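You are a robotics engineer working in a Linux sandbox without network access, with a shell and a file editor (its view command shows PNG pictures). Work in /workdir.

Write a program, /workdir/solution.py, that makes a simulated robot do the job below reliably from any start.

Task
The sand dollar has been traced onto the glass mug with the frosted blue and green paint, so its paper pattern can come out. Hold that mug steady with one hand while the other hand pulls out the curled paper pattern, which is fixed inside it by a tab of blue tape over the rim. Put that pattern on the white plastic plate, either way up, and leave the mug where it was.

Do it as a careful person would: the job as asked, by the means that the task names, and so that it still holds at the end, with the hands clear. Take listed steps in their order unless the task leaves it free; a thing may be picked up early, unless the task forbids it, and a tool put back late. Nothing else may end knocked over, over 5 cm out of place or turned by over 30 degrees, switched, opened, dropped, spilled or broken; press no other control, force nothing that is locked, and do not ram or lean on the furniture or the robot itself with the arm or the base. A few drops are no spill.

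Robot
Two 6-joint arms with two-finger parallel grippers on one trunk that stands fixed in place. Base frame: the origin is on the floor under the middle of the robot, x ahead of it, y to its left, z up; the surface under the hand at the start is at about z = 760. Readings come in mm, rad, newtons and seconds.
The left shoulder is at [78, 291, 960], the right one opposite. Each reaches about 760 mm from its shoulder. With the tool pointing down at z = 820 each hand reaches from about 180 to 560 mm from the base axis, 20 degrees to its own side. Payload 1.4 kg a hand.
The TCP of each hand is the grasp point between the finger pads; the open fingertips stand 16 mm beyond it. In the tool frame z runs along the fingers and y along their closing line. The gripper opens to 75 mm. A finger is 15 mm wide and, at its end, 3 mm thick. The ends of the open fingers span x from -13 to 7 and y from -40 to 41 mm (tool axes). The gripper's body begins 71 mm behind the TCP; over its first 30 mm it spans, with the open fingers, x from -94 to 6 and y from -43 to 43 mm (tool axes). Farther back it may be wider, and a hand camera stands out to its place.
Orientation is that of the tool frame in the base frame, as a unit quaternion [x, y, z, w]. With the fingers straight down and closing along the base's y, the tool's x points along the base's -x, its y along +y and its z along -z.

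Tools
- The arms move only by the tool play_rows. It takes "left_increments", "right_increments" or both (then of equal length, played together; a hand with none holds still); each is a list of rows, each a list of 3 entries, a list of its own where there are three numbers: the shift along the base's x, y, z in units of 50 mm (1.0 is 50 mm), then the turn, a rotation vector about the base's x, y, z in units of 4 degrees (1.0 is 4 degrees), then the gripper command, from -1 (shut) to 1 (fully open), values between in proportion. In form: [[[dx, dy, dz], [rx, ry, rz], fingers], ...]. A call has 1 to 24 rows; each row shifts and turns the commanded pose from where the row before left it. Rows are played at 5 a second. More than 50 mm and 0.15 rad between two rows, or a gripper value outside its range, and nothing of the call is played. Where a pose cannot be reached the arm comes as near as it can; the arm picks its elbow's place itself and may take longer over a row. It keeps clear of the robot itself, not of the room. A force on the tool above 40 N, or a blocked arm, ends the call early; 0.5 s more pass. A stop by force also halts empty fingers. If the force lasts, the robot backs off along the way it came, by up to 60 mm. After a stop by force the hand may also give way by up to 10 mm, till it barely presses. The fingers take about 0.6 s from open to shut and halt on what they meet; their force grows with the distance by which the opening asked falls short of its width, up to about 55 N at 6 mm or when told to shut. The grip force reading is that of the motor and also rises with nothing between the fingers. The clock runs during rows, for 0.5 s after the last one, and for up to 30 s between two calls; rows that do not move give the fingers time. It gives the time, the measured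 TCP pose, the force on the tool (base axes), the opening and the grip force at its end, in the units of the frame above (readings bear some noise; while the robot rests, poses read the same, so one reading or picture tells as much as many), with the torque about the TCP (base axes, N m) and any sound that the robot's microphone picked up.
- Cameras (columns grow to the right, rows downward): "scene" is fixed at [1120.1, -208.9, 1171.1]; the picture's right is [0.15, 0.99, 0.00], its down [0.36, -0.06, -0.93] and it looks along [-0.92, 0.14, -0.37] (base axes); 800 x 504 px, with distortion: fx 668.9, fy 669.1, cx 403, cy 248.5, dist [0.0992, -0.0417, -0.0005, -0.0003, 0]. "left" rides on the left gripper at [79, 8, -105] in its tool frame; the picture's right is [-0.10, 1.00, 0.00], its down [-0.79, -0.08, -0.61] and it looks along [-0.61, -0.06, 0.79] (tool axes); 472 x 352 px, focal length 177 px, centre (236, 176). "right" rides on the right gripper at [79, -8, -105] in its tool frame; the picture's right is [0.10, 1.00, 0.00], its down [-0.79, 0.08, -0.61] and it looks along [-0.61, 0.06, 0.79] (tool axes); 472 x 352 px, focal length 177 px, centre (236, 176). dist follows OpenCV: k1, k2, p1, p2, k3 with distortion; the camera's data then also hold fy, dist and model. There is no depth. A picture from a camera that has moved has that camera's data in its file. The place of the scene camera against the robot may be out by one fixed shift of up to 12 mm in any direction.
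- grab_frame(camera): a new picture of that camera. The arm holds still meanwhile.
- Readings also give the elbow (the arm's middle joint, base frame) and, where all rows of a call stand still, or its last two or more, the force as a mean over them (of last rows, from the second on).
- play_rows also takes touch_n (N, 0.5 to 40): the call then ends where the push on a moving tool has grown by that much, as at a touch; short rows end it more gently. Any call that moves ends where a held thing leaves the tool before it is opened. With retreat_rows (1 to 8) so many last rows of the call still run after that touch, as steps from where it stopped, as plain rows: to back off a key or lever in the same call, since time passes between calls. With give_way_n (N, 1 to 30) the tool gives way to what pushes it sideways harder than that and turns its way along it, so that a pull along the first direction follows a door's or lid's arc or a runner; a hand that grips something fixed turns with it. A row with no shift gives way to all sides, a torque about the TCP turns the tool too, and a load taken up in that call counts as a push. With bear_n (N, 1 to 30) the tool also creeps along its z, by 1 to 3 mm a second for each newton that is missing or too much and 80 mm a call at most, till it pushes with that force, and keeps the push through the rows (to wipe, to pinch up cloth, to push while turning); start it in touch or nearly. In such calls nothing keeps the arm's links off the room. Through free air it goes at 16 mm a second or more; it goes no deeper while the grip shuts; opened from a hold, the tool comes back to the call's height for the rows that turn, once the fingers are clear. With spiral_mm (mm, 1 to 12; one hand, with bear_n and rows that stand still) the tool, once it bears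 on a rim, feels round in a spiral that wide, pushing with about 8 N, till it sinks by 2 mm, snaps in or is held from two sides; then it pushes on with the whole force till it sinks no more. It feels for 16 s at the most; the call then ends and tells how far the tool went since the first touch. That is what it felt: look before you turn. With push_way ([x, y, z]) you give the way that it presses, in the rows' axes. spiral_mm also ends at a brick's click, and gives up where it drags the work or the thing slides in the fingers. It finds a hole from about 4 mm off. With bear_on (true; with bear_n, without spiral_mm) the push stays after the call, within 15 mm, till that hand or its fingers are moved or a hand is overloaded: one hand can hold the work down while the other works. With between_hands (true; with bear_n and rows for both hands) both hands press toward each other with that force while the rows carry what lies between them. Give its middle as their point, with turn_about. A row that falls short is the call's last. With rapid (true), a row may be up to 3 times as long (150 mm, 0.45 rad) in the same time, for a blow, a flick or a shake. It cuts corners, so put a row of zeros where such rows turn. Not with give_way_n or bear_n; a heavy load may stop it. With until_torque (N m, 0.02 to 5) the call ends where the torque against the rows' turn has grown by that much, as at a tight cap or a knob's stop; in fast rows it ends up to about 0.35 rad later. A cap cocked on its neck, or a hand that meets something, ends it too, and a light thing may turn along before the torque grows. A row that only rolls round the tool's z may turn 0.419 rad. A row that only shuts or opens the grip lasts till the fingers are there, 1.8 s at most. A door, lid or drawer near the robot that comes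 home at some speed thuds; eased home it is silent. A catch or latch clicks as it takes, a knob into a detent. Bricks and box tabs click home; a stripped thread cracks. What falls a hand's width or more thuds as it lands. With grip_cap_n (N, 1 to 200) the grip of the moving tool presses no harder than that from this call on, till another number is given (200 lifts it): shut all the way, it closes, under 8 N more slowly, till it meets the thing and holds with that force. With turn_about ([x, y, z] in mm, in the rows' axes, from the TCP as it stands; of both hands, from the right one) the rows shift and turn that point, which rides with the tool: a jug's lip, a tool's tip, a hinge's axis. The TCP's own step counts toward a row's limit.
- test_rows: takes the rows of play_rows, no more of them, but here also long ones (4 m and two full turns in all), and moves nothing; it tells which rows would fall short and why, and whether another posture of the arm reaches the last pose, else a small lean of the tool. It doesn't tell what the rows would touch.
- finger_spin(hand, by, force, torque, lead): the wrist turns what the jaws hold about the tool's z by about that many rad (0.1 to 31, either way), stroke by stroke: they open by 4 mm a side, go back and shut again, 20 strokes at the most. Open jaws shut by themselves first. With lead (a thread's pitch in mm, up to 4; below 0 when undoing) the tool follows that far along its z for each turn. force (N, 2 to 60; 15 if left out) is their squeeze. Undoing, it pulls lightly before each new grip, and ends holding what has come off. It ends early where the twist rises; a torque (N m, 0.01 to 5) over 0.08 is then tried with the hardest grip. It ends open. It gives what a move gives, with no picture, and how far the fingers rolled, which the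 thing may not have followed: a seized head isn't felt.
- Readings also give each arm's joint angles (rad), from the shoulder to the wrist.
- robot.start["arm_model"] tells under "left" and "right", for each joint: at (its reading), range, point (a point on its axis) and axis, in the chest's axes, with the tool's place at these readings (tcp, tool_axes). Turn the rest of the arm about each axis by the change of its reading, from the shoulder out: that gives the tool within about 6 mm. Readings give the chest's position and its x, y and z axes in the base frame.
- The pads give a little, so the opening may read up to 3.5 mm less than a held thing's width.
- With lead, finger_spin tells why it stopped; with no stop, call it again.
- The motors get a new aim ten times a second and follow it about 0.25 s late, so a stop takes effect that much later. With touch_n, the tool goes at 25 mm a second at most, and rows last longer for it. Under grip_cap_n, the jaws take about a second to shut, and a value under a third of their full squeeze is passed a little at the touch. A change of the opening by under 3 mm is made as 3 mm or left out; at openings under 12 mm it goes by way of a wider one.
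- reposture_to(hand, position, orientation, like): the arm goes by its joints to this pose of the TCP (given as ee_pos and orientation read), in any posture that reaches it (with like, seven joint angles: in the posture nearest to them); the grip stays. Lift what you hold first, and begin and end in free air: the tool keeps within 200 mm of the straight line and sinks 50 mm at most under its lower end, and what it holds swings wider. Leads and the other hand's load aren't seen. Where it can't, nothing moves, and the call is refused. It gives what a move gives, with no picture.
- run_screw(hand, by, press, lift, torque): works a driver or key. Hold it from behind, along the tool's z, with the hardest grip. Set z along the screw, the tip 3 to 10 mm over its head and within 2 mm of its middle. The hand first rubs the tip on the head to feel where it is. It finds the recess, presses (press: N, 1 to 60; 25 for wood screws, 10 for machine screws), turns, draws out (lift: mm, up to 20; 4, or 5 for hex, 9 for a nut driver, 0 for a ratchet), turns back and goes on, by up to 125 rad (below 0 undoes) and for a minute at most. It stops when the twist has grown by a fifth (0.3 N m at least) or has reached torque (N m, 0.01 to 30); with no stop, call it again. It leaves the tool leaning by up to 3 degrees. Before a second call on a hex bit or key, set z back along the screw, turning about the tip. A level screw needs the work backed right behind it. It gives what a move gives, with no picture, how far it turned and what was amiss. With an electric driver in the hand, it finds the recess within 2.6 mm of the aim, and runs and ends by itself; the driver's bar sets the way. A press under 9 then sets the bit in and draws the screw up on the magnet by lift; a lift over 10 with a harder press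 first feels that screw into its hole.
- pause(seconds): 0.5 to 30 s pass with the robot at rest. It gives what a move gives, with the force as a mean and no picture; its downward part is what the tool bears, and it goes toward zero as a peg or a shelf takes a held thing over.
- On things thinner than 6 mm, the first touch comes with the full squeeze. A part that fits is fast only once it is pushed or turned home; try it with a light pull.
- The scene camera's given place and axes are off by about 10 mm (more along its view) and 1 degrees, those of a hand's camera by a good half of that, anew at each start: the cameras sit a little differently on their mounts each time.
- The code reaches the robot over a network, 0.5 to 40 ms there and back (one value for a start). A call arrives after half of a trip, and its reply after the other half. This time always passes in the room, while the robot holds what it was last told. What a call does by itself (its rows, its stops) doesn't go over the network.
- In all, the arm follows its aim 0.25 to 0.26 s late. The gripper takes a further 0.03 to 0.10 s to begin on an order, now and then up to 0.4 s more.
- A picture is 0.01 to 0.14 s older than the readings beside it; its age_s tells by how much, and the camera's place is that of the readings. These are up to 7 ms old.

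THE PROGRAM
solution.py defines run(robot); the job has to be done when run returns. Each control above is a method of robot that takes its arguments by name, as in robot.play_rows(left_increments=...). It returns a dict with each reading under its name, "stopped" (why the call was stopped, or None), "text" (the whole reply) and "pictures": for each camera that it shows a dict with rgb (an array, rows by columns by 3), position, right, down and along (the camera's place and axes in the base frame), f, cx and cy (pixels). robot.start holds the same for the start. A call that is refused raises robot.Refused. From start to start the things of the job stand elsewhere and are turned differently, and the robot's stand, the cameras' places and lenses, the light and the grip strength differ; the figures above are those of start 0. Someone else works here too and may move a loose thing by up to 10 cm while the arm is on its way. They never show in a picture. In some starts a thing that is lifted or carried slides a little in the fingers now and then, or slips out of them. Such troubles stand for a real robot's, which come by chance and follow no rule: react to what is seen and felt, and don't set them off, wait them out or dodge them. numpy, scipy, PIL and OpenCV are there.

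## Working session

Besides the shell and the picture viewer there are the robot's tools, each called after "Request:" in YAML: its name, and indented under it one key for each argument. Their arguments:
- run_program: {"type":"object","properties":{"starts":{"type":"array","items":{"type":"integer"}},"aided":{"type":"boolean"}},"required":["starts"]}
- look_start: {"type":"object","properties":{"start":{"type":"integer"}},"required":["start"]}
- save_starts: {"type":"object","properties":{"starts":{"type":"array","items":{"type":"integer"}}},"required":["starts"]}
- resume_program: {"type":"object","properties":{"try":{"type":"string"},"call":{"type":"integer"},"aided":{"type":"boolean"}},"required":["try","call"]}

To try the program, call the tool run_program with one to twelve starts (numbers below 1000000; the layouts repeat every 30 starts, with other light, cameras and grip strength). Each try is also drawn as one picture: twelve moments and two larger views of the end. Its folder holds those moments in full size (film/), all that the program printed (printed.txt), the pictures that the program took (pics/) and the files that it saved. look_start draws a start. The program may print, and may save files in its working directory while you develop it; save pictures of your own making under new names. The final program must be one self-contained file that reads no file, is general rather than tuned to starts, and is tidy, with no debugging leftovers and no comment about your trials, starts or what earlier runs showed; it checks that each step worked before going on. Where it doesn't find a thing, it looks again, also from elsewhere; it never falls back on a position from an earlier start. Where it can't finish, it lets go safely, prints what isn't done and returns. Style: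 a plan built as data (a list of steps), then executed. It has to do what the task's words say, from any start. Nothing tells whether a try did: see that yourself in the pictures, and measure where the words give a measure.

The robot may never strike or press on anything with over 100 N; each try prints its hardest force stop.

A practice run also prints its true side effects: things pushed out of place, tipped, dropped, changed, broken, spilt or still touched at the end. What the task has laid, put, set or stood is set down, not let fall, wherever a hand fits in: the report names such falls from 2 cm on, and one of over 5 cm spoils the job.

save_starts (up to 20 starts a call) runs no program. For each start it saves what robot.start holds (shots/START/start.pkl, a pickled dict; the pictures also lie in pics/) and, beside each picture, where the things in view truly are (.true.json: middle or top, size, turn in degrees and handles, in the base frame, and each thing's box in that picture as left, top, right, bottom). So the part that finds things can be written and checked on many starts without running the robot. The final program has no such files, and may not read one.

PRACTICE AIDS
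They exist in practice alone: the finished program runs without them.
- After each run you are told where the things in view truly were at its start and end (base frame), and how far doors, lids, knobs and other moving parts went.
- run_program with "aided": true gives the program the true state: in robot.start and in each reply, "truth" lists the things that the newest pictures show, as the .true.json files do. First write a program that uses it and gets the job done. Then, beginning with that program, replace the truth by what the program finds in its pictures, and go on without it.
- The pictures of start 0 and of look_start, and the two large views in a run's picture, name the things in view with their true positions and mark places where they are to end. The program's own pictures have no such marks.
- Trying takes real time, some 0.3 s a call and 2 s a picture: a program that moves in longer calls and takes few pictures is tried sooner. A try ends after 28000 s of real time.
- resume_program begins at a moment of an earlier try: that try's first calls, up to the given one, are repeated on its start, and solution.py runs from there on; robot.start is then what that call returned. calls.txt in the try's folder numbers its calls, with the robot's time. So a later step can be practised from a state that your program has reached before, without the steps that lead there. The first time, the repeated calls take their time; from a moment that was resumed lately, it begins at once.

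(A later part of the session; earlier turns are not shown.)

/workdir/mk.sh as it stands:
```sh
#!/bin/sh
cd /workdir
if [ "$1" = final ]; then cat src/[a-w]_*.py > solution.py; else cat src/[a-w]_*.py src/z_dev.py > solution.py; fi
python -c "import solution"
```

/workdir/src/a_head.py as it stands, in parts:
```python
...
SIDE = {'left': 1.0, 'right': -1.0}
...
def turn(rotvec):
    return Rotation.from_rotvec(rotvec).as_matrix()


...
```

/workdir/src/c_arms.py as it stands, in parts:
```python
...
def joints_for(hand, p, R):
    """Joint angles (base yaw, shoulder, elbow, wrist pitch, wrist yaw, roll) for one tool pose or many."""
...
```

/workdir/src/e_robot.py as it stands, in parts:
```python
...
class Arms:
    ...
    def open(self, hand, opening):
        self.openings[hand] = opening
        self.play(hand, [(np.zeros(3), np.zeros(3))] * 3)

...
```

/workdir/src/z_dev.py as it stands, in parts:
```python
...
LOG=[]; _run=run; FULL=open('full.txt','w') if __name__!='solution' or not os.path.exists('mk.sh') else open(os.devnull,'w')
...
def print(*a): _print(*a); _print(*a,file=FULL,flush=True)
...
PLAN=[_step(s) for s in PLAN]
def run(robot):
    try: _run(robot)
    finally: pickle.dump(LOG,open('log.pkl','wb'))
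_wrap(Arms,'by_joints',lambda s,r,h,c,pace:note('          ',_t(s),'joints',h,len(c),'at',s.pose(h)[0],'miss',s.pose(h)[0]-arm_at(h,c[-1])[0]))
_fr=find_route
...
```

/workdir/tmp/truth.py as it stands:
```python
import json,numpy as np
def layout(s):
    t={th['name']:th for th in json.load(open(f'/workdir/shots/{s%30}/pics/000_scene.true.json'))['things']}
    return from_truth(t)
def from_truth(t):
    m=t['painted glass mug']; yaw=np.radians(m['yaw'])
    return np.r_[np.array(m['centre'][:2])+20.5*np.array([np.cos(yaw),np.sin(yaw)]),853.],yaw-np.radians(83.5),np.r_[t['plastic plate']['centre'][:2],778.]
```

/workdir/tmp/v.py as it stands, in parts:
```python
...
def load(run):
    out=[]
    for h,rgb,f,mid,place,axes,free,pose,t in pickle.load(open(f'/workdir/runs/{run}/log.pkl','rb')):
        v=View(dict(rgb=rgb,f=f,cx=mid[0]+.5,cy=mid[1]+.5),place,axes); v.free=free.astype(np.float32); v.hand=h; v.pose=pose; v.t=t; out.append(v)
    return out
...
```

Request:
run_program:
  starts: [27,2,12,17,20,131,245,368,409,1576]

```text
start 27: the program ran to its end; ended at 94 s after 55 calls; force stops 0; side effects: none; picture: runs/016_start27/film.png
truly, at the start (base frame, mm): painted glass mug middle [506.0, 240.0, 807.0], turned -128.0 degrees; taped pattern middle [452.0, 237.0, 822.0], turned -128.0 degrees; plastic plate middle [455.0, -120.0, 769.0], turned -16.0 degrees
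truly, at the end (base frame, mm): painted glass mug middle [501.0, 241.0, 807.0], turned -127.0 degrees; taped pattern middle [440.0, -111.0, 774.0], turned -117.0 degrees; plastic plate middle [456.0, -122.0, 769.0], turned -17.0 degrees; stirring stick middle [620.0, -500.0, 761.0], turned -84.0 degrees
truly, parts that move: grey bottle flip lid turns from 0 (shut) to 150 (open) degrees: -0 at the start, -0 to -0 on the way, -0 at the end
roles left 7.9 (4, 0) (167, 54) 
Done.

start 2: the program ran to its end; ended at 100 s after 61 calls; force stops 0; side effects: none; picture: runs/016_start2/film.png
truly, at the start (base frame, mm): painted glass mug middle [556.0, -75.0, 807.0], turned 36.0 degrees; taped pattern middle [608.0, -86.0, 822.0], turned 36.0 degrees; plastic plate middle [518.0, -360.0, 769.0], turned 22.0 degrees; blank glass mug middle [713.0, 631.0, 807.0], turned 70.0 degrees
truly, at the end (base frame, mm): painted glass mug middle [555.0, -73.0, 807.0], turned 35.0 degrees; taped pattern middle [506.0, -363.0, 774.0], turned -45.0 degrees; plastic plate middle [518.0, -360.0, 769.0], turned 22.0 degrees
truly, parts that move: grey bottle flip lid turns from 0 (shut) to 150 (open) degrees: -0 at the start, -0 to -0 on the way, -0 at the end; flow medium bottle flip lid turns from 0 (shut) to 150 (open) degrees: -0 at the start, -0 to -0 on the way, -0 at the end
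roles right 9.3 (352, 42) (154, 62) 
Done.

start 12: the program ran to its end; ended at 253 s after 143 calls; force stops 0; side effects: none; picture: runs/016_start12/film.png
truly, at the start (base frame, mm): painted glass mug middle [533.0, -181.0, 807.0], turned -154.0 degrees; taped pattern middle [484.0, -161.0, 822.0], turned -154.0 degrees; plastic plate middle [461.0, -407.0, 769.0], turned 97.0 degrees
truly, at the end (base frame, mm): painted glass mug middle [523.0, -186.0, 807.0], turned -154.0 degrees; taped pattern middle [443.0, -417.0, 769.0], turned 73.0 degrees; plastic plate middle [461.0, -407.0, 769.0], turned 97.0 degrees
truly, parts that move: grey bottle flip lid turns from 0 (shut) to 150 (open) degrees: -0 at the start, -0 to -0 on the way, -0 at the end
roles right 6.9 (357, -12) (199, 62) fetched
Done.

start 17: the program ran to its end; ended at 178 s after 98 calls; force stops 0; side effects: none; picture: runs/016_start17/film.png
truly, at the start (base frame, mm): painted glass mug middle [519.0, 291.0, 807.0], turned -75.0 degrees; taped pattern middle [489.0, 246.0, 822.0], turned -75.0 degrees; plastic plate middle [441.0, -18.0, 769.0], turned -160.0 degrees
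truly, at the end (base frame, mm): painted glass mug middle [525.0, 288.0, 807.0], turned -76.0 degrees; taped pattern middle [437.0, -22.0, 769.0], turned 172.0 degrees; plastic plate middle [444.0, -16.0, 769.0], turned -160.0 degrees; stirring stick middle [620.0, -450.0, 761.0], turned -84.0 degrees
truly, parts that move: grey bottle flip lid turns from 0 (shut) to 150 (open) degrees: -0 at the start, -0 to -0 on the way, -0 at the end
roles right 5.7 (8, 48) (178, -10) fetched
Done.

start 20: the program ran to its end; ended at 210 s after 125 calls; force stops 0; side effects: mug was pushed out of place; picture: runs/016_start20/film.png
truly, at the start (base frame, mm): painted glass mug middle [552.0, 403.0, 807.0], turned -110.0 degrees; taped pattern middle [502.0, 383.0, 822.0], turned -110.0 degrees; plastic plate middle [506.0, -13.0, 769.0], turned 59.0 degrees
truly, at the end (base frame, mm): painted glass mug middle [492.0, 264.0, 807.0], turned -114.0 degrees; taped pattern middle [441.0, 247.0, 822.0], turned -114.0 degrees; plastic plate middle [506.0, -13.0, 769.0], turned 59.0 degrees; masking tape roll middle [791.0, 309.0, 772.0], turned -65.0 degrees; primer cap middle [858.0, 271.0, 841.0], turned -6.0 degrees; primer bottle middle [858.0, 271.0, 803.0], turned -6.0 degrees; upturned paint cap middle [845.0, 121.0, 768.0], turned -70.0 degrees; spare pattern middle [920.0, 267.0, 760.0], its own corners [[881.0, 250.0, 760.0], [919.0, 224.0, 760.0], [959.0, 285.0, 760.0], [921.0, 310.0, 760.0]], 100% lying open; sand dollar pattern middle [925.0, 255.0, 761.0], its own corners [[882.0, 252.0, 761.0], [910.0, 215.0, 761.0], [969.0, 259.0, 761.0], [940.0, 296.0, 761.0]], 100% lying open; nozzle cap middle [960.0, 321.0, 877.0], turned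 -111.0 degrees; soft-grip flat brush middle [850.0, 15.0, 765.0], turned 18.0 degrees; soft-grip round brush middle [849.0, 2.0, 764.0], turned 22.0 degrees
roles left 7.5 (4, -6) (171, 62) fetched
Couldn't hold the mug: the right hand didn't get to its place
roles left 9.4 (4, -6) (171, 62) fetched
Couldn't hold the mug: the right hand didn't get to its place
roles left 9.5 (3, -12) (156, 62) fetched
Couldn't hold the mug: the right hand didn't get to its place
roles right 7.3 (8, 54) (208, -10) fetched
Couldn't pull the pattern out: the right hand didn't get to its place

start 131: the program ran to its end; ended at 94 s after 56 calls; force stops 0; side effects: none; picture: runs/016_start131/film.png
truly, at the start (base frame, mm): painted glass mug middle [399.0, 65.0, 807.0], turned 109.0 degrees; taped pattern middle [425.0, 111.0, 822.0], turned 109.0 degrees; plastic plate middle [414.0, -302.0, 769.0], turned 70.0 degrees; mixing cup middle [620.0, -335.0, 780.0], turned -90.0 degrees; stirring stick middle [570.0, -450.0, 761.0], turned -84.0 degrees; blue-stained cup middle [763.0, -77.0, 820.0], turned -90.0 degrees
truly, at the end (base frame, mm): painted glass mug middle [397.0, 66.0, 807.0], turned 109.0 degrees; taped pattern middle [411.0, -297.0, 769.0], turned 46.0 degrees; plastic plate middle [414.0, -302.0, 769.0], turned 70.0 degrees; stirring stick middle [570.0, -450.0, 761.0], turned -84.0 degrees; mixing cup middle [620.0, -335.0, 780.0], turned -90.0 degrees
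truly, parts that move: grey bottle flip lid turns from 0 (shut) to 150 (open) degrees: -0 at the start, -0 to -0 on the way, -0 at the end
roles left 7.1 (6, 18) (158, 54) 
Done.

start 245: the program ran to its end; ended at 84 s after 48 calls; force stops 0; side effects: none; picture: runs/016_start245/film.png
truly, at the start (base frame, mm): painted glass mug middle [370.0, 223.0, 807.0], turned -147.0 degrees; taped pattern middle [319.0, 237.0, 822.0], turned -147.0 degrees; plastic plate middle [411.0, -113.0, 769.0], turned 101.0 degrees
truly, at the end (base frame, mm): painted glass mug middle [366.0, 225.0, 807.0], turned -144.0 degrees; taped pattern middle [401.0, -110.0, 774.0], turned -123.0 degrees; plastic plate middle [413.0, -114.0, 769.0], turned 101.0 degrees; stirring stick middle [570.0, -550.0, 761.0], turned -84.0 degrees; mixing cup middle [620.0, -435.0, 780.0], turned -90.0 degrees; blank glass mug middle [613.0, 631.0, 807.0], turned 70.0 degrees
roles left 6.4 (4, 0) (179, 38) 
Done.

start 368: the program ran to its end; ended at 104 s after 65 calls; force stops 0; side effects: none; picture: runs/016_start368/film.png
truly, at the start (base frame, mm): painted glass mug middle [470.0, 76.0, 807.0], turned -114.0 degrees; taped pattern middle [419.0, 59.0, 822.0], turned -114.0 degrees; plastic plate middle [416.0, -342.0, 769.0], turned -9.0 degrees; mixing cup middle [670.0, -385.0, 780.0], turned -90.0 degrees; blank glass mug middle [663.0, 681.0, 807.0], turned 70.0 degrees; stirring stick middle [620.0, -500.0, 761.0], turned -84.0 degrees
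truly, at the end (base frame, mm): painted glass mug middle [468.0, 79.0, 807.0], turned -116.0 degrees; taped pattern middle [390.0, -322.0, 774.0], turned -125.0 degrees; plastic plate middle [409.0, -329.0, 769.0], turned -9.0 degrees; stirring stick middle [620.0, -500.0, 761.0], turned -84.0 degrees
truly, parts that move: grey bottle flip lid turns from 0 (shut) to 150 (open) degrees: -0 at the start, -0 to -0 on the way, -0 at the end
roles left 6.6 (3, -12) (165, 46) 
Done.

start 409: the program ran to its end; ended at 100 s after 59 calls; force stops 0; side effects: none; picture: runs/016_start409/film.png
truly, at the start (base frame, mm): painted glass mug middle [548.0, 107.0, 807.0], turned 146.0 degrees; taped pattern middle [541.0, 160.0, 822.0], turned 146.0 degrees; plastic plate middle [481.0, -248.0, 769.0], turned 2.0 degrees
truly, at the end (base frame, mm): painted glass mug middle [545.0, 105.0, 807.0], turned 153.0 degrees; taped pattern middle [475.0, -248.0, 769.0], turned 71.0 degrees; plastic plate middle [478.0, -251.0, 769.0], turned -1.0 degrees
truly, parts that move: grey bottle flip lid turns from 0 (shut) to 150 (open) degrees: -0 at the start, -0 to -0 on the way, -0 at the end
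roles left 7.3 (6, 24) (197, 54) 
Done.

start 1576: the program ran to its end; ended at 86 s after 52 calls; force stops 0; side effects: none; picture: runs/016_start1576/film.png
truly, at the start (base frame, mm): painted glass mug middle [443.0, 95.0, 807.0], turned -146.0 degrees; taped pattern middle [391.0, 109.0, 822.0], turned -146.0 degrees; plastic plate middle [387.0, -164.0, 769.0], turned 24.0 degrees
truly, at the end (base frame, mm): painted glass mug middle [442.0, 96.0, 807.0], turned -145.0 degrees; taped pattern middle [388.0, -169.0, 774.0], turned -133.0 degrees; plastic plate middle [390.0, -166.0, 769.0], turned 24.0 degrees; stirring stick middle [570.0, -500.0, 761.0], turned -84.0 degrees; mixing cup middle [620.0, -385.0, 780.0], turned -90.0 degrees
truly, parts that move: grey bottle flip lid turns from 0 (shut) to 150 (open) degrees: -0 at the start, -0 to -0 on the way, -0 at the end
roles left 7.1 (4, 0) (179, 38) 
Done.
```

```bash
cd /workdir && cat runs/016_start20/full.txt | cut -c1-200
```

```text
t0 find the plate
    t0 plate left None
    t0 plate right [497.2  -8.5 777. ]
           t5 joints right 2 at [433.7 -48.7 929.9] miss [-1.4  1.6 -2.5]
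    t5 plate right [504.9 -12.  777. ]
t5 find the mug
    t5 mug left None
    t5 mug right None
           t12 joints left 2 at [ 385.4  157.6 1012.9] miss [-0.2  1.7  0.3]
    t12 mug left (array([550. , 377.6]), 164, True)
           t16 joints left 2 at [515.9 368.1 961.1] miss [-2.5 -2.9  1.8]
    t16 mug left (array([546.1, 386.8]), 166, True)
t16 have the mug within reach of both hands
           t27 joints right 2 at [ 305.  -466.3 1046. ] miss [ 4.3 -1.6  1.1]
           t28 joints left 2 at [534.8 336.  943.9] miss [2.5 2.3 0.9]
       rim #9 [ 5.  -0.9  4.2] [-2.4 -1.6] sup 0.91 h 170 0
           t31 move left [534.2 331.2 917. ] miss [-0.9 -1.  -9.3] [-0.5  1.6 -0.1] q [  6  77 104 108  -3  21] [7.5, 1.0, 0.9]
           t32 move left [534.1 331.1 915.6] miss [ 0.5  0.  -0.1] [-0.1 -0.1 -0. ] q [  6  74 106 106  -3  21] [4.3, 0.1, -0.2]
       rim #10 [-0.7 -0.8  1.5] [-2.7 -1.6] sup 0.71 h 138 0
           t35 move left [533.9 331.3 893.4] miss [-1.   0.1  0.3] [ 0.  -0.2  0.1] q [  6  72 117  96  -3  22] [8.2, 1.0, 0.6]
       rim #11 [-0.9 -0.4  0.3] [-3.  -1.6] sup 0.58 h 116 0
           t38 move left [534.5 332.  856.7] miss [ 3.6 -0.5 13.2] [ 0.2 -1.6  0.2] q [  5  73 126  83  -3  22] [0.6, -0.3, 2.2]
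           t39 move left [535.1 331.9 858.6] miss [-0.8  0.1 -0. ] [ 0.1 -0.1 -0.2] q [  6  75 127  83  -3  23] [0.5, 0.6, 1.6]
    t42 shut left 3.6 53.1 [534.5 333.2 859. ]
           t43 move left [534.5 333.2 875. ] miss [ -4.8  -1.3 -11.1] [-0.4  1.3 -0.2] q [  6  75 124  88  -3  24] [-11.0, -0.2, -2.0]
           t47 move left [467.4 196.6 871. ] miss [-0.7  1.1 -7.1] [-0.2  1.4 -0.1] q [-26  56 157  76   6  -7] [5.8, -0.5, -2.4]
           t48 move left [467.3 196.8 869.9] miss [-3.2 -2.5 -3. ] [-0.4  0.8  0.1] q [-27  54 158  75   6  -8] [9.9, -2.2, -2.1]
           t48 move left [466.9 196.3 870.4] miss [-3.2  0.7 -2.8] [0.1 0.1 0. ] q [-27  53 159  75   6  -8] [-2.6, -0.2, -6.9]
           t49 move left [466.8 196.7 870.5] miss [ 1.3 -1.   3.4] [-0.2 -0.6  0.1] q [-27  53 156  77   6  -8] [-7.6, 1.8, -5.2]
    t51 left [470.8 194.7 863.8] [-0.3, 0.9, -1.0] 3.4 []
           t51 move left [468.1 195.7 852. ] miss [ 2.7 -1.  11.8] [-0.2 -0.9 -0. ] q [-27  54 159  71   6  -8] [-0.3, 0.9, -1.0]
    t52 left [471.9 194.1 861.1] [1.9, -1.4, 5.0] 3.4 []
           t52 move left [470.8 194.7 852. ] miss [ 1.1 -0.6  9.1] [ 0.2 -0.5 -0.2] q [-27  54 160  69   7  -8] [1.9, -1.4, 5.0]
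    t54 left [473.1 192.8 858.2] [0.6, -1.5, 7.0] 3.6 []
           t54 move left [471.9 194.1 852. ] miss [ 1.2 -1.3  6.2] [-0.  -0.6 -0.1] q [-27  55 161  67   7  -8] [0.6, -1.5, 7.0]
           t57 move left [469.  191.8 930.4] miss [ -1.6   4.  -14.5] [ 0.5  1.6 -0.1] q [-27  48 147  89   8  -8] [-0.4, 0.6, -2.5]
           t58 joints left 2 at [ 419.2  250.4 1014.2] miss [ 1.7 -1.7  1.6]
    t58 mug left (array([485.3, 246.3]), 168, True)
           t61 joints left 2 at [474.9 245.9 972.4] miss [-0.7 -0.1  8.7]
    t61 mug left (array([485. , 246.6]), 168, True)
roles left 7.5 (4, -6) (171, 62) fetched
t61 hold the mug
           t65 joints left 2 at [ 305.2  466.8 1042.7] miss [ 4.5  2.1 -2.2]
           t70 joints right 2 at [510.3 168.4 943.6] miss [-2.5 -2.2  4.8]
       rim #14 [-1.  13.6 11.7] [-1.1 -0. ] sup 0.42 h 60 None
           t74 move right [517.8 201.6 923.2] miss [1.5 2.  3.9] [ 1.  -0.5  0.7] q [ 75 102  87  18  38 -22] [-14.0, -11.4, -0.9]
           t75 move right [518.1 201.9 923.8] miss [0.9 0.1 0.8] [ 0.1 -0.3  0. ] q [ 76 102  87  19  37 -22] [2.8, 2.1, 0.9]
       rim #15 [-2.4 -0.2  1.8] [-1.3 -1.3] sup 0.47 h 40 -7
           t79 move right [522.2 216.3 899.3] miss [-0.1 -1.5 -3.9] [-1.1  0.3  0.2] q [ 77 112  80  17  36 -22] [-11.8, -12.6, -0.3]
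           t79 move right [522.2 216.  898.7] miss [-0.2  0.7 -8.7] [-0.3  0.2 -0.2] q [ 77 112  83  12  36 -20] [5.2, 4.9, -0.3]
           t80 move right [522.2 216.3 897.9] miss [-1.2 -0.9 -9.4] [-0.4  0.5  0.1] q [ 77 112  82  13  36 -20] [-1.6, -2.3, -1.6]
Couldn't hold the mug: the right hand didn't get to its place
           t83 move right [507.5 183.9 938.3] miss [2.  4.2 6.8] [ 0.7 -0.3 -0.6] q [ 75  90 102  14  37 -20] [3.7, 1.9, 0.0]
t83 find the plate
           t86 joints right 2 at [420.6 -66.6 999.2] miss [-0.3  1.5  3.6]
    t86 plate right [505.8 -14.1 777. ]
           t87 joints right 2 at [441.1 -57.5 942.3] miss [-1.9 -2.7  9.9]
    t87 plate right [504.7 -12.9 777. ]
t87 find the mug
           t90 joints left 2 at [ 420.1  254.9 1014.3] miss [-5.4 -0.7  1.7]
    t90 mug left (array([485.1, 244.6]), 168, True)
           t93 joints left 2 at [475.4 245.2 964.4] miss [-0.1  1.   0.7]
    t93 mug left (array([485. , 244.2]), 167, True)
t93 have the mug within reach of both hands
roles left 9.4 (4, -6) (171, 62) fetched
t93 hold the mug
           t98 joints left 2 at [ 306.5  464.3 1042.2] miss [ 5.8 -0.4 -2.7]
           t100 joints right 2 at [512.3 163.8 937.1] miss [ 0.1 -4.2 -1.7]
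       rim #20 [-1.9 15.8 13. ] [-1.3 -1.3] sup 0.46 h 57 None
           t104 move right [516.2 199.9 923.2] miss [1.3 1.7 3.7] [ 0.6 -0.7  0.7] q [ 75  99  94  12  38 -21] [0.4, 0.4, 1.3]
           t105 move right [516.4 200.2 923.8] miss [-0.3  0.6 -4. ] [-0.1  0.2  0. ] q [ 75  99  97  10  38 -21] [2.9, 0.8, 0.8]
       rim #21 [ 1.1  7.5 -1. ] [-1.7 -1.1] sup 0.42 h 33 4
           t109 move right [524.2 223.6 898.1] miss [1.  0.8 4.6] [ 0.3 -0.4  0.2] q [ 78 115  73  17  35 -20] [-8.8, -8.8, -0.1]
           t110 move right [524.3 223.7 898.8] miss [-0.4 -0.  -1.5] [-0.3  0.2 -0.1] q [ 78 115  75  16  35 -20] [8.9, 7.8, -0.3]
           t112 move right [534.9 247.3 861.8] miss [-2.3 -3.7 -5.9] [-0.5  0.2  0.1] q [ 79 145  30  32  33 -20] [0.3, -1.0, 0.1]
           t113 move right [534.6 246.7 861. ] miss [-2.  -3.1 -5. ] [0. 0. 0.] q [ 79 145  30  32  33 -20] [-0.2, -0.5, 0.3]
           t114 move right [534.6 246.7 861. ] miss [-2.  -3.2 -5.4] [-0.1  0.   0.1] q [ 79 148  24  35  33 -20] [0.1, -0.3, -0.3]
           t114 move right [534.6 246.7 860.9] miss [-3.9 -4.2 -9.6] [-0.4  0.6 -0.2] q [ 79 145  32  32  33 -20] [0.1, -0.6, -2.3]
Couldn't hold the mug: the right hand didn't get to its place
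           t119 move right [509.3 195.  929.6] miss [-1.5  1.5 -1.8] [-0.6  0.8 -0.6] q [ 77  95  99  15  34 -20] [5.8, 5.4, 0.6]
t119 find the plate
           t121 joints right 2 at [ 423.7  -65.9 1003.1] miss [3.1 3.  7.5]
    t121 plate right [506.5 -15.1 777. ]
           t123 joints right 2 at [441.2 -56.7 941.9] miss [-2.4 -1.1  9.5]
    t123 plate right [505.6 -13.4 777. ]
t123 find the mug
           t127 joints left 2 at [ 422.   252.7 1015.4] miss [-3.5 -0.8  2.8]
    t127 mug left (array([485.5, 244.3]), 168, True)
           t129 joints left 2 at [474.  245.2 964. ] miss [-1.9  1.2  0.3]
    t129 mug left (array([485.2, 244. ]), 167, True)
t129 have the mug within reach of both hands
roles left 9.5 (3, -12) (156, 62) fetched
t129 hold the mug
           t133 joints left 2 at [ 307.2  463.9 1043. ] miss [ 6.5 -0.8 -1.9]
           t136 joints right 2 at [491.3 156.6 935.9] miss [-0.  -6.7 -2.9]
       rim #27 [-1.6 15.2 15.1] [-0.9 -1.9] sup 0.52 h 57 None
           t139 move right [500.4 191.4 924. ] miss [0.1 0.8 0.4] [ 0.  -0.4  0.4] q [ 82  86 121  -5   8  -4] [-4.8, -5.4, 1.3]
       rim #28 [-2.   0.   0.3] [-0.8 -1.9] sup 0.52 h 37 None
           t143 move right [509.2 205.6 899.8] miss [0.  0.2 0.3] [ 0.  -0.2  0.4] q [ 83  96 111  -5   8  -3] [-6.4, -7.2, 0.6]
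           t145 move right [525.  226.4 863.7] miss [1.8 2.5 4.4] [ 0.6 -0.3 -0.3] q [ 83 116  88  -2   7  -2] [-8.0, -9.2, 0.0]
           t146 move right [525.3 226.8 864.4] miss [1.2 1.5 0.8] [-0.1  0.1  0.1] q [ 83 116  89  -3   7  -2] [1.3, 1.1, 1.3]
           t146 move right [525.2 226.7 863.9] miss [ -2.2  -1.8 -10.1] [-0.8  0.8  0. ] q [ 83 116  92  -4   7  -2] [2.8, 2.4, 0.8]
Couldn't hold the mug: the right hand didn't get to its place
           t150 move right [489.3 180.4 932.4] miss [ 0.2  2.8 -4.8] [ 0.3 -0.3 -0.2] q [ 83  80 130  -7   7  -2] [6.2, 6.7, -0.9]
t150 find the plate
           t152 joints right 2 at [421.5 -68.3 995.8] miss [0.1 1.  0.2]
    t152 plate right [505.6 -15.  777. ]
           t154 joints right 2 at [441.2 -57.3 943.2] miss [-1.5 -1.7 10.8]
    t154 plate right [505.7 -12.5 777. ]
t154 find the mug
           t158 joints left 2 at [ 421.3  253.2 1014.9] miss [-4.4 -0.   2.3]
    t158 mug left (array([485.5, 242.2]), 165, True)
           t160 joints left 2 at [476.  243.7 965.3] miss [0.2 1.7 1.6]
    t160 mug left (array([485.4, 242.5]), 165, True)
t160 have the mug within reach of both hands
roles right 7.3 (8, 54) (208, -10) fetched
t160 hold the mug
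           t166 joints right 2 at [ 304.8 -468.  1039.3] miss [ 4.1 -3.3 -5.6]
           t170 joints left 2 at [539.4 251.5 943.1] miss [ 0.3 -3.   1. ]
       rim #34 [-0.2  5.4 -1.5] [-1.8 -1.1] sup 0.79 h 203 0
           t173 move left [537.  258.4 914.5] miss [ 0.  -0.7 -8.4] [-0.6  1.2  0. ] q [   5   73  116  119  -16 -186] [6.7, -0.6, 0.7]
           t174 move left [537.  258.3 913.2] miss [ 0.4  0.2 -0.1] [ 0.  -0.1  0.2] q [   5   70  118  117  -15 -187] [5.4, 0.0, -0.1]
       rim #35 [-0.5 -0.9  1.1] [-2.2 -1.3] sup 0.77 h 171 0
           t177 move left [537.  258.1 891.1] miss [-0.6 -0.1  0.3] [-0.2  0.1  0.1] q [   5   70  127  108  -15 -187] [-0.6, -0.4, -0.8]
       rim #36 [-0.7 -1.  -0.2] [-2.1 -1.3] sup 0.76 h 150 0
           t180 move left [537.7 257.9 853.7] miss [ 2.1  0.7 12.6] [-0.  -1.5  0. ] q [   5   72  135   96  -15 -187] [-0.4, 0.3, 2.3]
           t180 move left [538.  258.  855.6] miss [-1.7 -0.1 -4.8] [ 0.2  0.4 -0. ] q [   5   75  135   96  -14 -187] [-7.8, -0.3, 0.0]
           t181 move left [537.5 257.9 853.3] miss [0.  0.6 0. ] [0. 0. 0.] q [   5   75  134   97  -14 -187] [-6.7, 0.7, -0.8]
    t185 shut left 5.5 26.6 [533.6 256.6 853.5]
t185 pull the pattern out
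           t190 joints right 2 at [413.4 202.6 952. ] miss [-3.2 -1.4  4.7]
       rim #37 [-3.8 15.2 14.7] [-1.7 -1.3] sup 0.61 h 89 -8
           t193 move right [411.9 241.3 931.5] miss [ 0.2 -0.8 -0.4] [-0.   0.2  0.7] q [ 96  87 104  26  17 -14] [-5.2, -7.9, -1.0]
       rim #38 [-2.  -0.2  0.5] [-1.6 -1.8] sup 0.58 h 64 -1
           t197 move right [417.6 257.1 900.7] miss [0.1 0.6 0.7] [ 0.1 -0.2  0.4] q [ 97  98  98  21  16 -13] [-4.1, -8.3, 0.3]
       rim #39 [ 3.5  2.2 -3. ] [-1.2  0.4] sup 0.47 h 30 None
           t201 move right [428.2 274.9 868.2] miss [2.1 3.2 3.8] [ 0.8 -0.4 -0.7] q [ 98 118  68  33  13 -12] [-9.2, -14.6, 0.3]
           t202 move right [428.5 275.4 868.8] miss [ -1.5  -2.1 -14.5] [-1.3  0.8  0.1] q [ 98 118  73  30  13 -12] [9.7, 13.1, -0.9]
           t203 move right [428.  274.7 866.2] miss [-1.1 -1.1 -3.5] [-0.1  0.1 -0. ] q [ 98 118  70  34  13 -12] [-3.8, -6.5, -2.2]
           t203 move right [428.  274.7 867.4] miss [ 1.2  2.  10.4] [ 1.  -0.7  0.2] q [ 98 118  66  36  13 -12] [-2.1, -4.4, -1.7]
Couldn't pull the pattern out: the right hand didn't get to its place
           t206 move right [413.  243.5 947. ] miss [ 0.1  3.6 -6.1] [-0.2  0.1 -0.3] q [ 97  93  89  39  13 -12] [5.4, 8.6, -0.2]
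           t210 move left [534.3 255.7 933.6] miss [  1.4   1.1 -12.3] [ 0.1  0.3 -0.1] q [   5   72  111  125  -15 -187] [-0.3, 0.7, -2.8]
```

View /workdir/runs/016_start20/film.png

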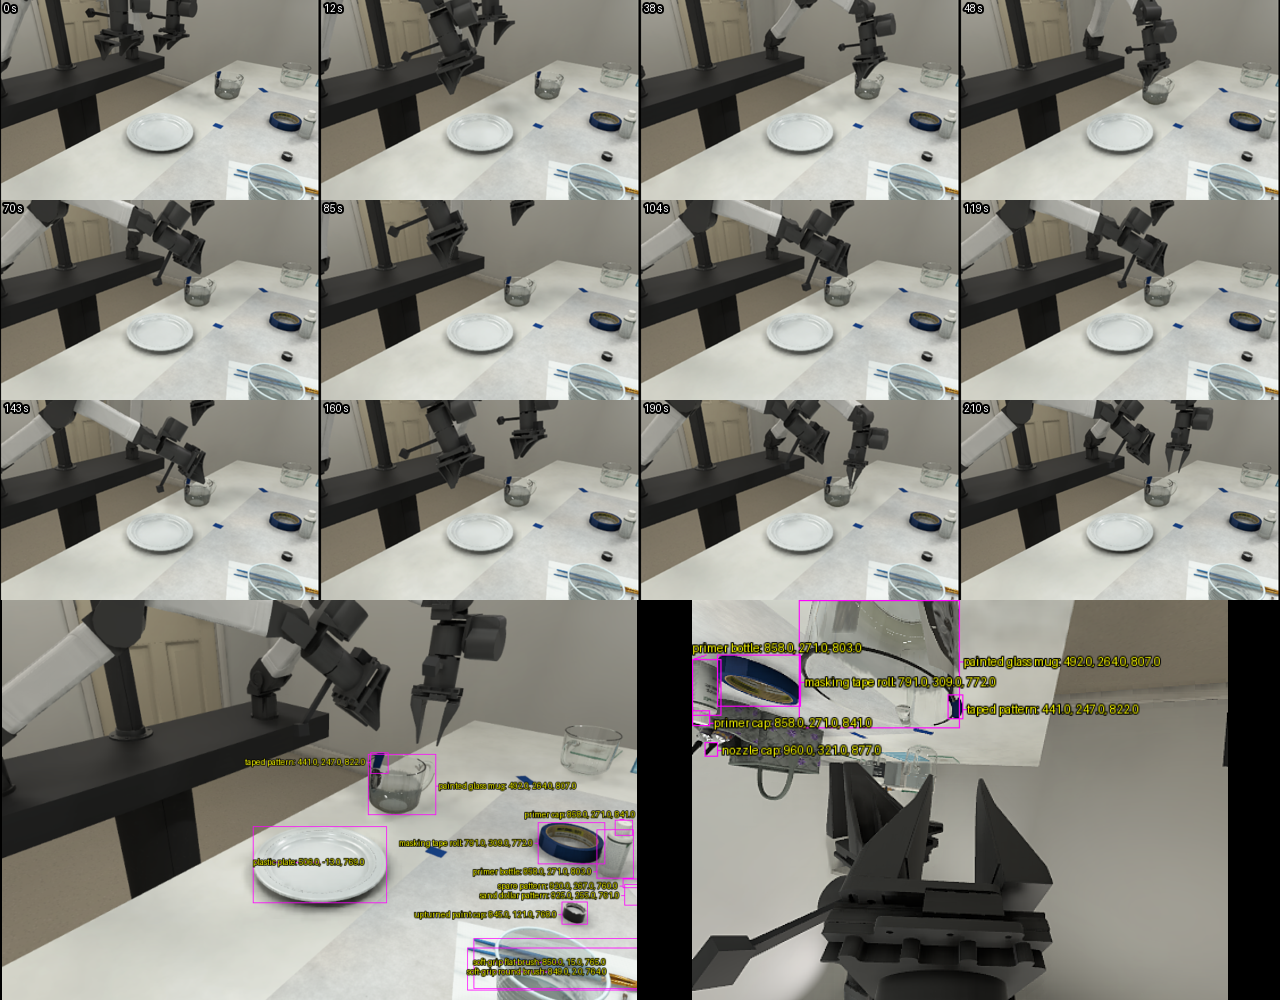

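```bash
cd /workdir && python3 - <<'E'
s=open('src/z_dev.py').read()
s=s.replace('''def run(robot):
    try: _run(robot)
    finally: pickle.dump(LOG,open('log.pkl','wb'))
''','''CALLS=[]
class Spy:
    def __init__(s,robot):
        s.r=robot; s.start=robot.start; s.Refused=robot.Refused; CALLS.append((None,{k:v for k,v in robot.start.items() if k!='pictures'}))
    def grab_frame(s,**k): return s.r.grab_frame(**k)
    def play_rows(s,**k):
        r=s.r.play_rows(**k); CALLS.append((k,{a:v for a,v in r.items() if a!='pictures'})); return r
def run(robot):
    try: _run(Spy(robot))
    finally: pickle.dump(LOG,open('log.pkl','wb')); pickle.dump(CALLS,open('calls.pkl','wb'))
''')
open('src/z_dev.py','w').write(s)
E
./mk.sh; cat tmp/lib.py
```

```text
import sys,glob,time,pickle; sys.path.insert(0,'/workdir/tmp')
exec(''.join(open(f).read() for f in sorted(glob.glob('/workdir/src/[a-w]_*.py'))))
from truth import *
np.set_printoptions(precision=1,suppress=True,linewidth=170)
```

Request:
run_program:
  starts: [20,2,27,8,12,19]

```text
start 20: the program ran to its end; ended at 185 s after 102 calls; force stops 0; side effects: none; picture: runs/017_start20/film.png
truly, at the start (base frame, mm): painted glass mug middle [552.0, 403.0, 807.0], turned -110.0 degrees; taped pattern middle [502.0, 383.0, 822.0], turned -110.0 degrees; plastic plate middle [506.0, -13.0, 769.0], turned 59.0 degrees
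truly, at the end (base frame, mm): painted glass mug middle [557.0, 397.0, 807.0], turned -113.0 degrees; taped pattern middle [497.0, -22.0, 769.0], turned 92.0 degrees; plastic plate middle [506.0, -13.0, 769.0], turned 59.0 degrees
roles left 7.6 (4, -6) (171, 62) fetched
Done.

start 2: the program ran to its end; ended at 96 s after 54 calls; force stops 0; side effects: none; picture: runs/017_start2/film.png
truly, at the start (base frame, mm): painted glass mug middle [556.0, -75.0, 807.0], turned 36.0 degrees; taped pattern middle [608.0, -86.0, 822.0], turned 36.0 degrees; plastic plate middle [518.0, -360.0, 769.0], turned 22.0 degrees; blank glass mug middle [713.0, 631.0, 807.0], turned 70.0 degrees
truly, at the end (base frame, mm): painted glass mug middle [554.0, -75.0, 807.0], turned 34.0 degrees; taped pattern middle [508.0, -361.0, 774.0], turned -22.0 degrees; plastic plate middle [518.0, -360.0, 769.0], turned 22.0 degrees
truly, parts that move: grey bottle flip lid turns from 0 (shut) to 150 (open) degrees: -0 at the start, -0 to -0 on the way, -0 at the end; flow medium bottle flip lid turns from 0 (shut) to 150 (open) degrees: -0 at the start, -0 to -0 on the way, -0 at the end; white bottle flip lid turns from 0 (shut) to 150 (open) degrees: -0 at the start, -0 to -0 on the way, -0 at the end
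roles right 9.3 (352, 42) (154, 62) 
Done.

start 27: the program ran to its end; ended at 92 s after 55 calls; force stops 0; side effects: none; picture: runs/017_start27/film.png
truly, at the start (base frame, mm): painted glass mug middle [506.0, 240.0, 807.0], turned -128.0 degrees; taped pattern middle [452.0, 237.0, 822.0], turned -128.0 degrees; plastic plate middle [455.0, -120.0, 769.0], turned -16.0 degrees
truly, at the end (base frame, mm): painted glass mug middle [502.0, 242.0, 807.0], turned -124.0 degrees; taped pattern middle [443.0, -113.0, 774.0], turned -114.0 degrees; plastic plate middle [455.0, -120.0, 769.0], turned -16.0 degrees; stirring stick middle [620.0, -500.0, 761.0], turned -84.0 degrees
truly, parts that move: grey bottle flip lid turns from 0 (shut) to 150 (open) degrees: -0 at the start, -0 to -0 on the way, -0 at the end
roles left 7.9 (4, 0) (167, 54) 
Done.

start 8: the program ran to its end; ended at 100 s after 62 calls; force stops 0; side effects: none; picture: runs/017_start8/film.png
truly, at the start (base frame, mm): painted glass mug middle [470.0, 76.0, 807.0], turned -114.0 degrees; taped pattern middle [419.0, 59.0, 822.0], turned -114.0 degrees; plastic plate middle [416.0, -342.0, 769.0], turned -9.0 degrees; mixing cup middle [670.0, -385.0, 780.0], turned -90.0 degrees; blank glass mug middle [663.0, 681.0, 807.0], turned 70.0 degrees; stirring stick middle [620.0, -500.0, 761.0], turned -84.0 degrees
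truly, at the end (base frame, mm): painted glass mug middle [471.0, 80.0, 807.0], turned -118.0 degrees; taped pattern middle [405.0, -330.0, 774.0], turned -126.0 degrees; plastic plate middle [415.0, -340.0, 769.0], turned -9.0 degrees; stirring stick middle [620.0, -500.0, 761.0], turned -84.0 degrees
truly, parts that move: grey bottle flip lid turns from 0 (shut) to 150 (open) degrees: -0 at the start, -0 to -0 on the way, -0 at the end
roles left 6.6 (3, -12) (165, 46) 
Done.

start 12: the program ran to its end; ended at 183 s after 101 calls; force stops 0; side effects: none; picture: runs/017_start12/film.png
truly, at the start (base frame, mm): painted glass mug middle [533.0, -181.0, 807.0], turned -154.0 degrees; taped pattern middle [484.0, -161.0, 822.0], turned -154.0 degrees; plastic plate middle [461.0, -407.0, 769.0], turned 97.0 degrees
truly, at the end (base frame, mm): painted glass mug middle [537.0, -173.0, 807.0], turned -154.0 degrees; taped pattern middle [440.0, -425.0, 769.0], turned 83.0 degrees; plastic plate middle [461.0, -407.0, 769.0], turned 97.0 degrees
truly, parts that move: grey bottle flip lid turns from 0 (shut) to 150 (open) degrees: -0 at the start, -0 to -0 on the way, -0 at the end
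roles right 7.0 (357, -12) (199, 62) fetched
Done.

start 19: the program ran to its end; ended at 93 s after 56 calls; force stops 0; side effects: none; picture: runs/017_start19/film.png
truly, at the start (base frame, mm): painted glass mug middle [548.0, 106.0, 807.0], turned 146.0 degrees; taped pattern middle [541.0, 159.0, 822.0], turned 146.0 degrees; plastic plate middle [481.0, -248.0, 769.0], turned 2.0 degrees
truly, at the end (base frame, mm): painted glass mug middle [547.0, 111.0, 807.0], turned 149.0 degrees; taped pattern middle [472.0, -252.0, 769.0], turned 64.0 degrees; plastic plate middle [477.0, -253.0, 769.0], turned -3.0 degrees
truly, parts that move: grey bottle flip lid turns from 0 (shut) to 150 (open) degrees: -0 at the start, -0 to -0 on the way, -0 at the end
roles left 7.3 (6, 24) (197, 54) 
Done.
```

```bash
cd /workdir/tmp && cat > fr.py <<'E'
from lib import *
def series(run):
    C=pickle.load(open('/workdir/runs/%s/calls.pkl'%run,'rb'))
    st=C[0][1]; out={h:[] for h in SIDE}
    cmd={h:(np.array(st[h+'_ee_pos'],float),Rotation.from_quat(st[h+'_orientation']).as_matrix()) for h in SIDE}
    for h in SIDE: out[h].append(dict(c=cmd[h],m=cmd[h],r=st,k={},n=0))
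    for k,r in C[1:]:
        h='left' if 'left_increments' in k else 'right'
        p,R=cmd[h]; path=[]
        for s,t,g in k[h+'_increments']:
            p=p+50*np.array(s); R=turn(np.radians(4*np.array(t)))@R; path.append((p,R))
        cmd[h]=(p,R)
        m=(np.array(r[h+'_ee_pos'],float),Rotation.from_quat(r[h+'_orientation']).as_matrix())
        out[h].append(dict(c=cmd[h],m=m,r=r,k={a:b for a,b in k.items() if 'incr' not in a},n=len(path),path=path))
    return out
if __name__=='__main__':
  o=series(sys.argv[1])
  for h in SIDE:
    print(h); prev=None
    for e in o[h]:
        qc=joints_for(h,*e['c']); qm=joints_for(h,*e['m'])
        if prev is not None:
            print('t%5.1f n%2d'%(e['r']['time_s'],e['n']),'m-c',e['m'][0]-e['c'][0],' dqc',np.round((qc-prev[0])*1000).astype(int),' dqm',np.round((qm-prev[1])*1000).astype(int),' e',np.round((qm-qc)*1000).astype(int),e['k'] or '',e['r']['stopped'] or '')
        prev=(qc,qm)
E
python3 fr.py 017_start27 | cut -c1-210
```

```text
left
t  8.2 n 7 m-c [-2.1  2.6  1.4]  dqc [ -48  579 -555 -238   10  133]  dqm [ -41  571 -549 -233    6  128]  e [ 7 -7  6  5 -3 -5]  
t 12.9 n11 m-c [ 2.8  2.6 -0.8]  dqc [ 773 -585  468   81    5    2]  dqm [ 766 -566  453   71   12    5]  e [ 0 12 -9 -5  4 -3]  
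t 33.6 n 9 m-c [-4.1  1.2  2.5]  dqc [ -620   482  -237    -5   -10 -1038]  dqm [ -615   450  -206    -4   -19 -1031]  e [  5 -21  22  -4  -5   4]  
t 37.0 n 4 m-c [0.3 0.2 3.1]  dqc [-12  48  57 -43   7 -75]  dqm [-15  62  34 -37  10 -78]  e [ 1 -7 -2  2 -2  1]  
t 37.8 n 1 m-c [-0.1 -0.3 -1. ]  dqc [  1 -16  27 -11   0   1]  dqm [ 0 -1 22 -6  0  0]  e [ 0  7 -7  6 -2  0]  
t 40.5 n 3 m-c [ 0.6 -0.8  0.1]  dqc [   5   -5  119 -135   -3    9]  dqm [   3   -4  113 -130    0    1]  e [ -2   8 -13  12   1  -9]  
t 43.5 n 4 m-c [ 2.  -1.9  5.8]  dqc [   8   28   88 -126   -7   23]  dqm [   4   13   85 -122   -3   20]  e [ -6  -6 -15  15   5 -11]  
t 44.3 n 1 m-c [ 2.2 -1.5  5.2]  dqc [  2   2  17 -19   0   2]  dqm [  3   3  19 -21   0   2]  e [ -5  -6 -14  13   5 -12]  
t 47.2 n 7 m-c [ 6.8 -1.8  3.5]  dqc [0 0 0 0 0 0]  dqm [  3  -2   9 -32  -8   7]  e [ -2  -7  -5 -18  -4  -4] {'grip_cap_n': 25} 
t 48.6 n 4 m-c [ 4.8 -2.  -7.6]  dqc [  0 -20 -43  63   0   0]  dqm [ -1   0 -28  43   2  -1]  e [ -4  13  10 -38  -2  -6]  
t 50.4 n 6 m-c [-1.1 -0.4 -7. ]  dqc [  -3  -23 -119  127   -2   -3]  dqm [   0  -24 -118  154    0    0]  e [ -1  12  11 -11   0  -3]  
t 51.9 n 5 m-c [-1.3  0.8 -4.7]  dqc [  -4   -2 -103   78   -2   -5]  dqm [  -2   -6 -108   87    0   -2]  e [ 1  9  6 -1  2 -1]  
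t 53.5 n 5 m-c [-0.2  1.4 -2.8]  dqc [  -2    5 -109  103   -2   -2]  dqm [  -1    3 -114  104    0    2]  e [2 6 1 0 3 3]  
t 54.6 n 3 m-c [-0.4  0.6 -6.4]  dqc [  0 -48  -1   0   0   0]  dqm [ -2 -37  -3   4  -1  -1]  e [ 1 17  0  3  2  2]  
t 68.7 n22 m-c [1.3 0.3 4.5]  dqc [ -789    21   885 -1918   283  -364]  dqm [ -785    -5   884 -1920   274  -358]  e [ 4 -9 -1  1 -6  8]  
t 70.9 n 6 m-c [-2.2  1.4  1.2]  dqc [ 19 173 -19 -82 -16   2]  dqm [ 14 170  -9 -75 -10  -4]  e [ -1 -11   9   7   0   2]  
t 71.7 n 1 m-c [-1.9  0.6  1.4]  dqc [  4  -3 -13  15  -3   2]  dqm [  3   1 -12   4  -2   1]  e [-2 -8 10 -4  1  1]  
t 73.2 n 4 m-c [-2.9  1.   1.7]  dqc [   0  118  -11 -110    2   10]  dqm [   0  114   -8 -102    2    1]  e [ -3 -12  13   3   0  -9]  
t 74.6 n 3 m-c [-2.6  0.3  2.6]  dqc [0 0 0 0 0 0]  dqm [-1 -1 -3  3  2  2]  e [ -4 -14  10   6   2  -6]  
t 76.0 n 3 m-c [-2.5  0.3  2.6]  dqc [0 0 0 0 0 0]  dqm [ 1  1  0 -2 -3 -1]  e [ -2 -13  10   4  -1  -7]  
t 77.3 n 4 m-c [-0.3  0.  -4.8]  dqc [ -9 -62  60   4   7  -5]  dqm [ -4 -37  43   1   1   2]  e [ 2 12 -6  2 -7  0]  
t 79.1 n 6 m-c [ 0.8 -0.3 -4.9]  dqc [ -27 -126  139  -16   25  -19]  dqm [ -27 -125  134  -10   26  -16]  e [  3  14 -11   8  -6   4]  
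t 80.8 n 6 m-c [-1.5  3.1 -7.4]  dqc [   0 -217  -31  247    0    0]  dqm [   1 -221  -11  238   -1   -1]  e [ 4  9  9 -1 -7  3]  
t 85.6 n21 m-c [ 1.5  0.9 -4. ]  dqc [1438 -350 -747 1861 -300 1455]  dqm [1430 -348 -751 1856 -286 1450]  e [-3 11  5 -6  6 -3]  
right
t  4.1 n 6 m-c [-2.9 -0.2  2.6]  dqc [-354   33  -51 -187    7 -810]  dqm [-351   21  -46 -181    5 -805]  e [  3 -12   6   6  -2   5]  
t 15.6 n10 m-c [ 1.4 -2.4  3.9]  dqc [ 328  408 -359 -782   41  -29]  dqm [ 321  413 -368 -779   41  -33]  e [-4 -6 -3  8 -2  1]  
t 18.6 n 3 m-c [-0.3 -2.3  5.2]  dqc [ -6  89 -60 -22  44  45]  dqm [ -2  85 -60 -14  40  37]  e [  0 -11  -3  17  -6  -7]  
t 22.9 n 4 m-c [-1.6 -0.2  3.3]  dqc [ -4 101 -80 -24   6  10]  dqm [ -1 105 -80 -26   6   7]  e [ 4 -7 -3 14 -6 -9]  
t 23.7 n 1 m-c [-1.8  0.4  2.3]  dqc [-4 -4  1  3  3 -2]  dqm [-3 -1  0  1  2 -2]  e [ 5 -4 -4 12 -7 -8]  
t 25.1 n 4 m-c [-2.2 -0.6  4.7]  dqc [   5  150 -146   -6   -7    8]  dqm [   4  144 -144    3   -6    9]  e [  4 -11  -2  21  -6  -7]  
t 25.9 n 1 m-c [-0.1  0.8  6.7]  dqc [ 1  8 -8  0  0  0]  dqm [ -1  12 -18  -5   2   5]  e [  2  -7 -12  16  -4  -2]  
t 26.6 n 1 m-c [-0.2  0.4  1.4]  dqc [  1 -11  30 -19  -1   0]  dqm [  0  -3  33 -25   2  -1]  e [  1   1 -10  10  -1  -4]  
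t 27.4 n 1 m-c [-0.4  0.6 -2.6]  dqc [ 1 -5 -7 12  0  0]  dqm [ 1 -1  1  0 -1  1]  e [ 2  5 -2 -2 -2 -3]  
t 28.1 n 1 m-c [-1.9 -0.8 -8. ]  dqc [ 0 -4 -8 12  0  0]  dqm [ 0 -2  2 10  0 -1]  e [ 2  8  9 -5 -2 -4]  
t 31.3 n 7 m-c [-1.5  1.4 -3.7]  dqc [0 0 0 0 0 0]  dqm [  0   1 -13   5   6  11]  e [ 2  8 -4  0  4  7] {'grip_cap_n': 25} 
t 56.0 n 3 m-c [-1.6  2.2 -2.2]  dqc [0 0 0 0 0 0]  dqm [ 0 -3  2 -5  5  2]  e [ 1  6 -2 -5  8  9]  
t 58.1 n 8 m-c [-0.5  3.5 -7. ]  dqc [ -18 -300  246   55   14  -11]  dqm [ -14 -290  246   47    3  -13]  e [  5  16  -1 -13  -3   6]  
t 63.4 n23 m-c [ 2.6  1.1 -2.4]  dqc [-1368  -779   395  1079  -100   -32]  dqm [-1367  -791   403  1082   -95   -31]  e [ 6  4  6 -9  1  7]  
t 88.8 n13 m-c [-2.3 -1.1  2.1]  dqc [1030  420  -14 -374   -4   13]  dqm [1021  411  -21 -353    1    6]  e [-3 -5 -1 12  6  1]  
t 92.4 n13 m-c [ 2.9 -0.6 -1.1]  dqc [-1011  -438    71   331    -5     6]  dqm [-1002  -427    70   311   -18    11]  e [ 7  7 -2 -7 -7  6]  
```

```bash
cd /workdir/tmp && cat > fr2.py <<'E'
from fr import *
import matplotlib; matplotlib.use('Agg'); import matplotlib.pyplot as plt
fig,ax=plt.subplots(3,6,figsize=(20,11))
for run in sorted(glob.glob('/workdir/runs/017_*')):
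  o=series(run.split('/')[-1])
  for h in SIDE:
    prev=None; rows=[]
    for e in o[h]:
        qc=joints_for(h,*e['c']); qm=joints_for(h,*e['m'])
        if e['r'].get('stopped'): print(run[-8:],h,e['r']['time_s'],e['r']['stopped'][:80],e['m'][0]-e['c'][0]); break
        if prev is not None and np.abs(qc-prev[0]).max()>1e-4 and e['r'][h+'_width']>14:
            rows.append(np.r_[qc-prev[1],qm-prev[1],qm-qc,qm, e['n']])
        prev=(qc,qm)
    A=np.array(rows)*1000
    big=A[:,24]>1500
    print(run[-8:],h,'w',[ (int(np.median(A[(A[:,j]>30),12+j])) if (A[:,j]>30).any() else None, int(np.median(A[(A[:,j]<-30),12+j])) if (A[:,j]<-30).any() else None) for j in range(6)])
    for j in range(6):
        ax[0,j].plot(np.arcsinh(A[:,j]/20),A[:,12+j],'.'); ax[0,j].set_ylim(-35,35); ax[0,j].grid(True)
        ax[1,j].plot(A[:,j],A[:,6+j],'.'); ax[1,j].set_xlim(-50,50); ax[1,j].set_ylim(-50,50); ax[1,j].grid(True)
        m=np.abs(A[:,j])>30
        ax[2,j].plot(A[m,18+j],-A[m,12+j]*np.sign(A[m,j]),'.'); ax[2,j].grid(True)
plt.tight_layout(); plt.savefig('z.png',dpi=75)
E
python3 fr2.py
```

```text
Traceback (most recent call last):
  File "/workdir/tmp/fr2.py", line 2, in <module>
    import matplotlib; matplotlib.use('Agg'); import matplotlib.pyplot as plt
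    ^^^^^^^^^^^^^^^^^
ModuleNotFoundError: No module named 'matplotlib'
```

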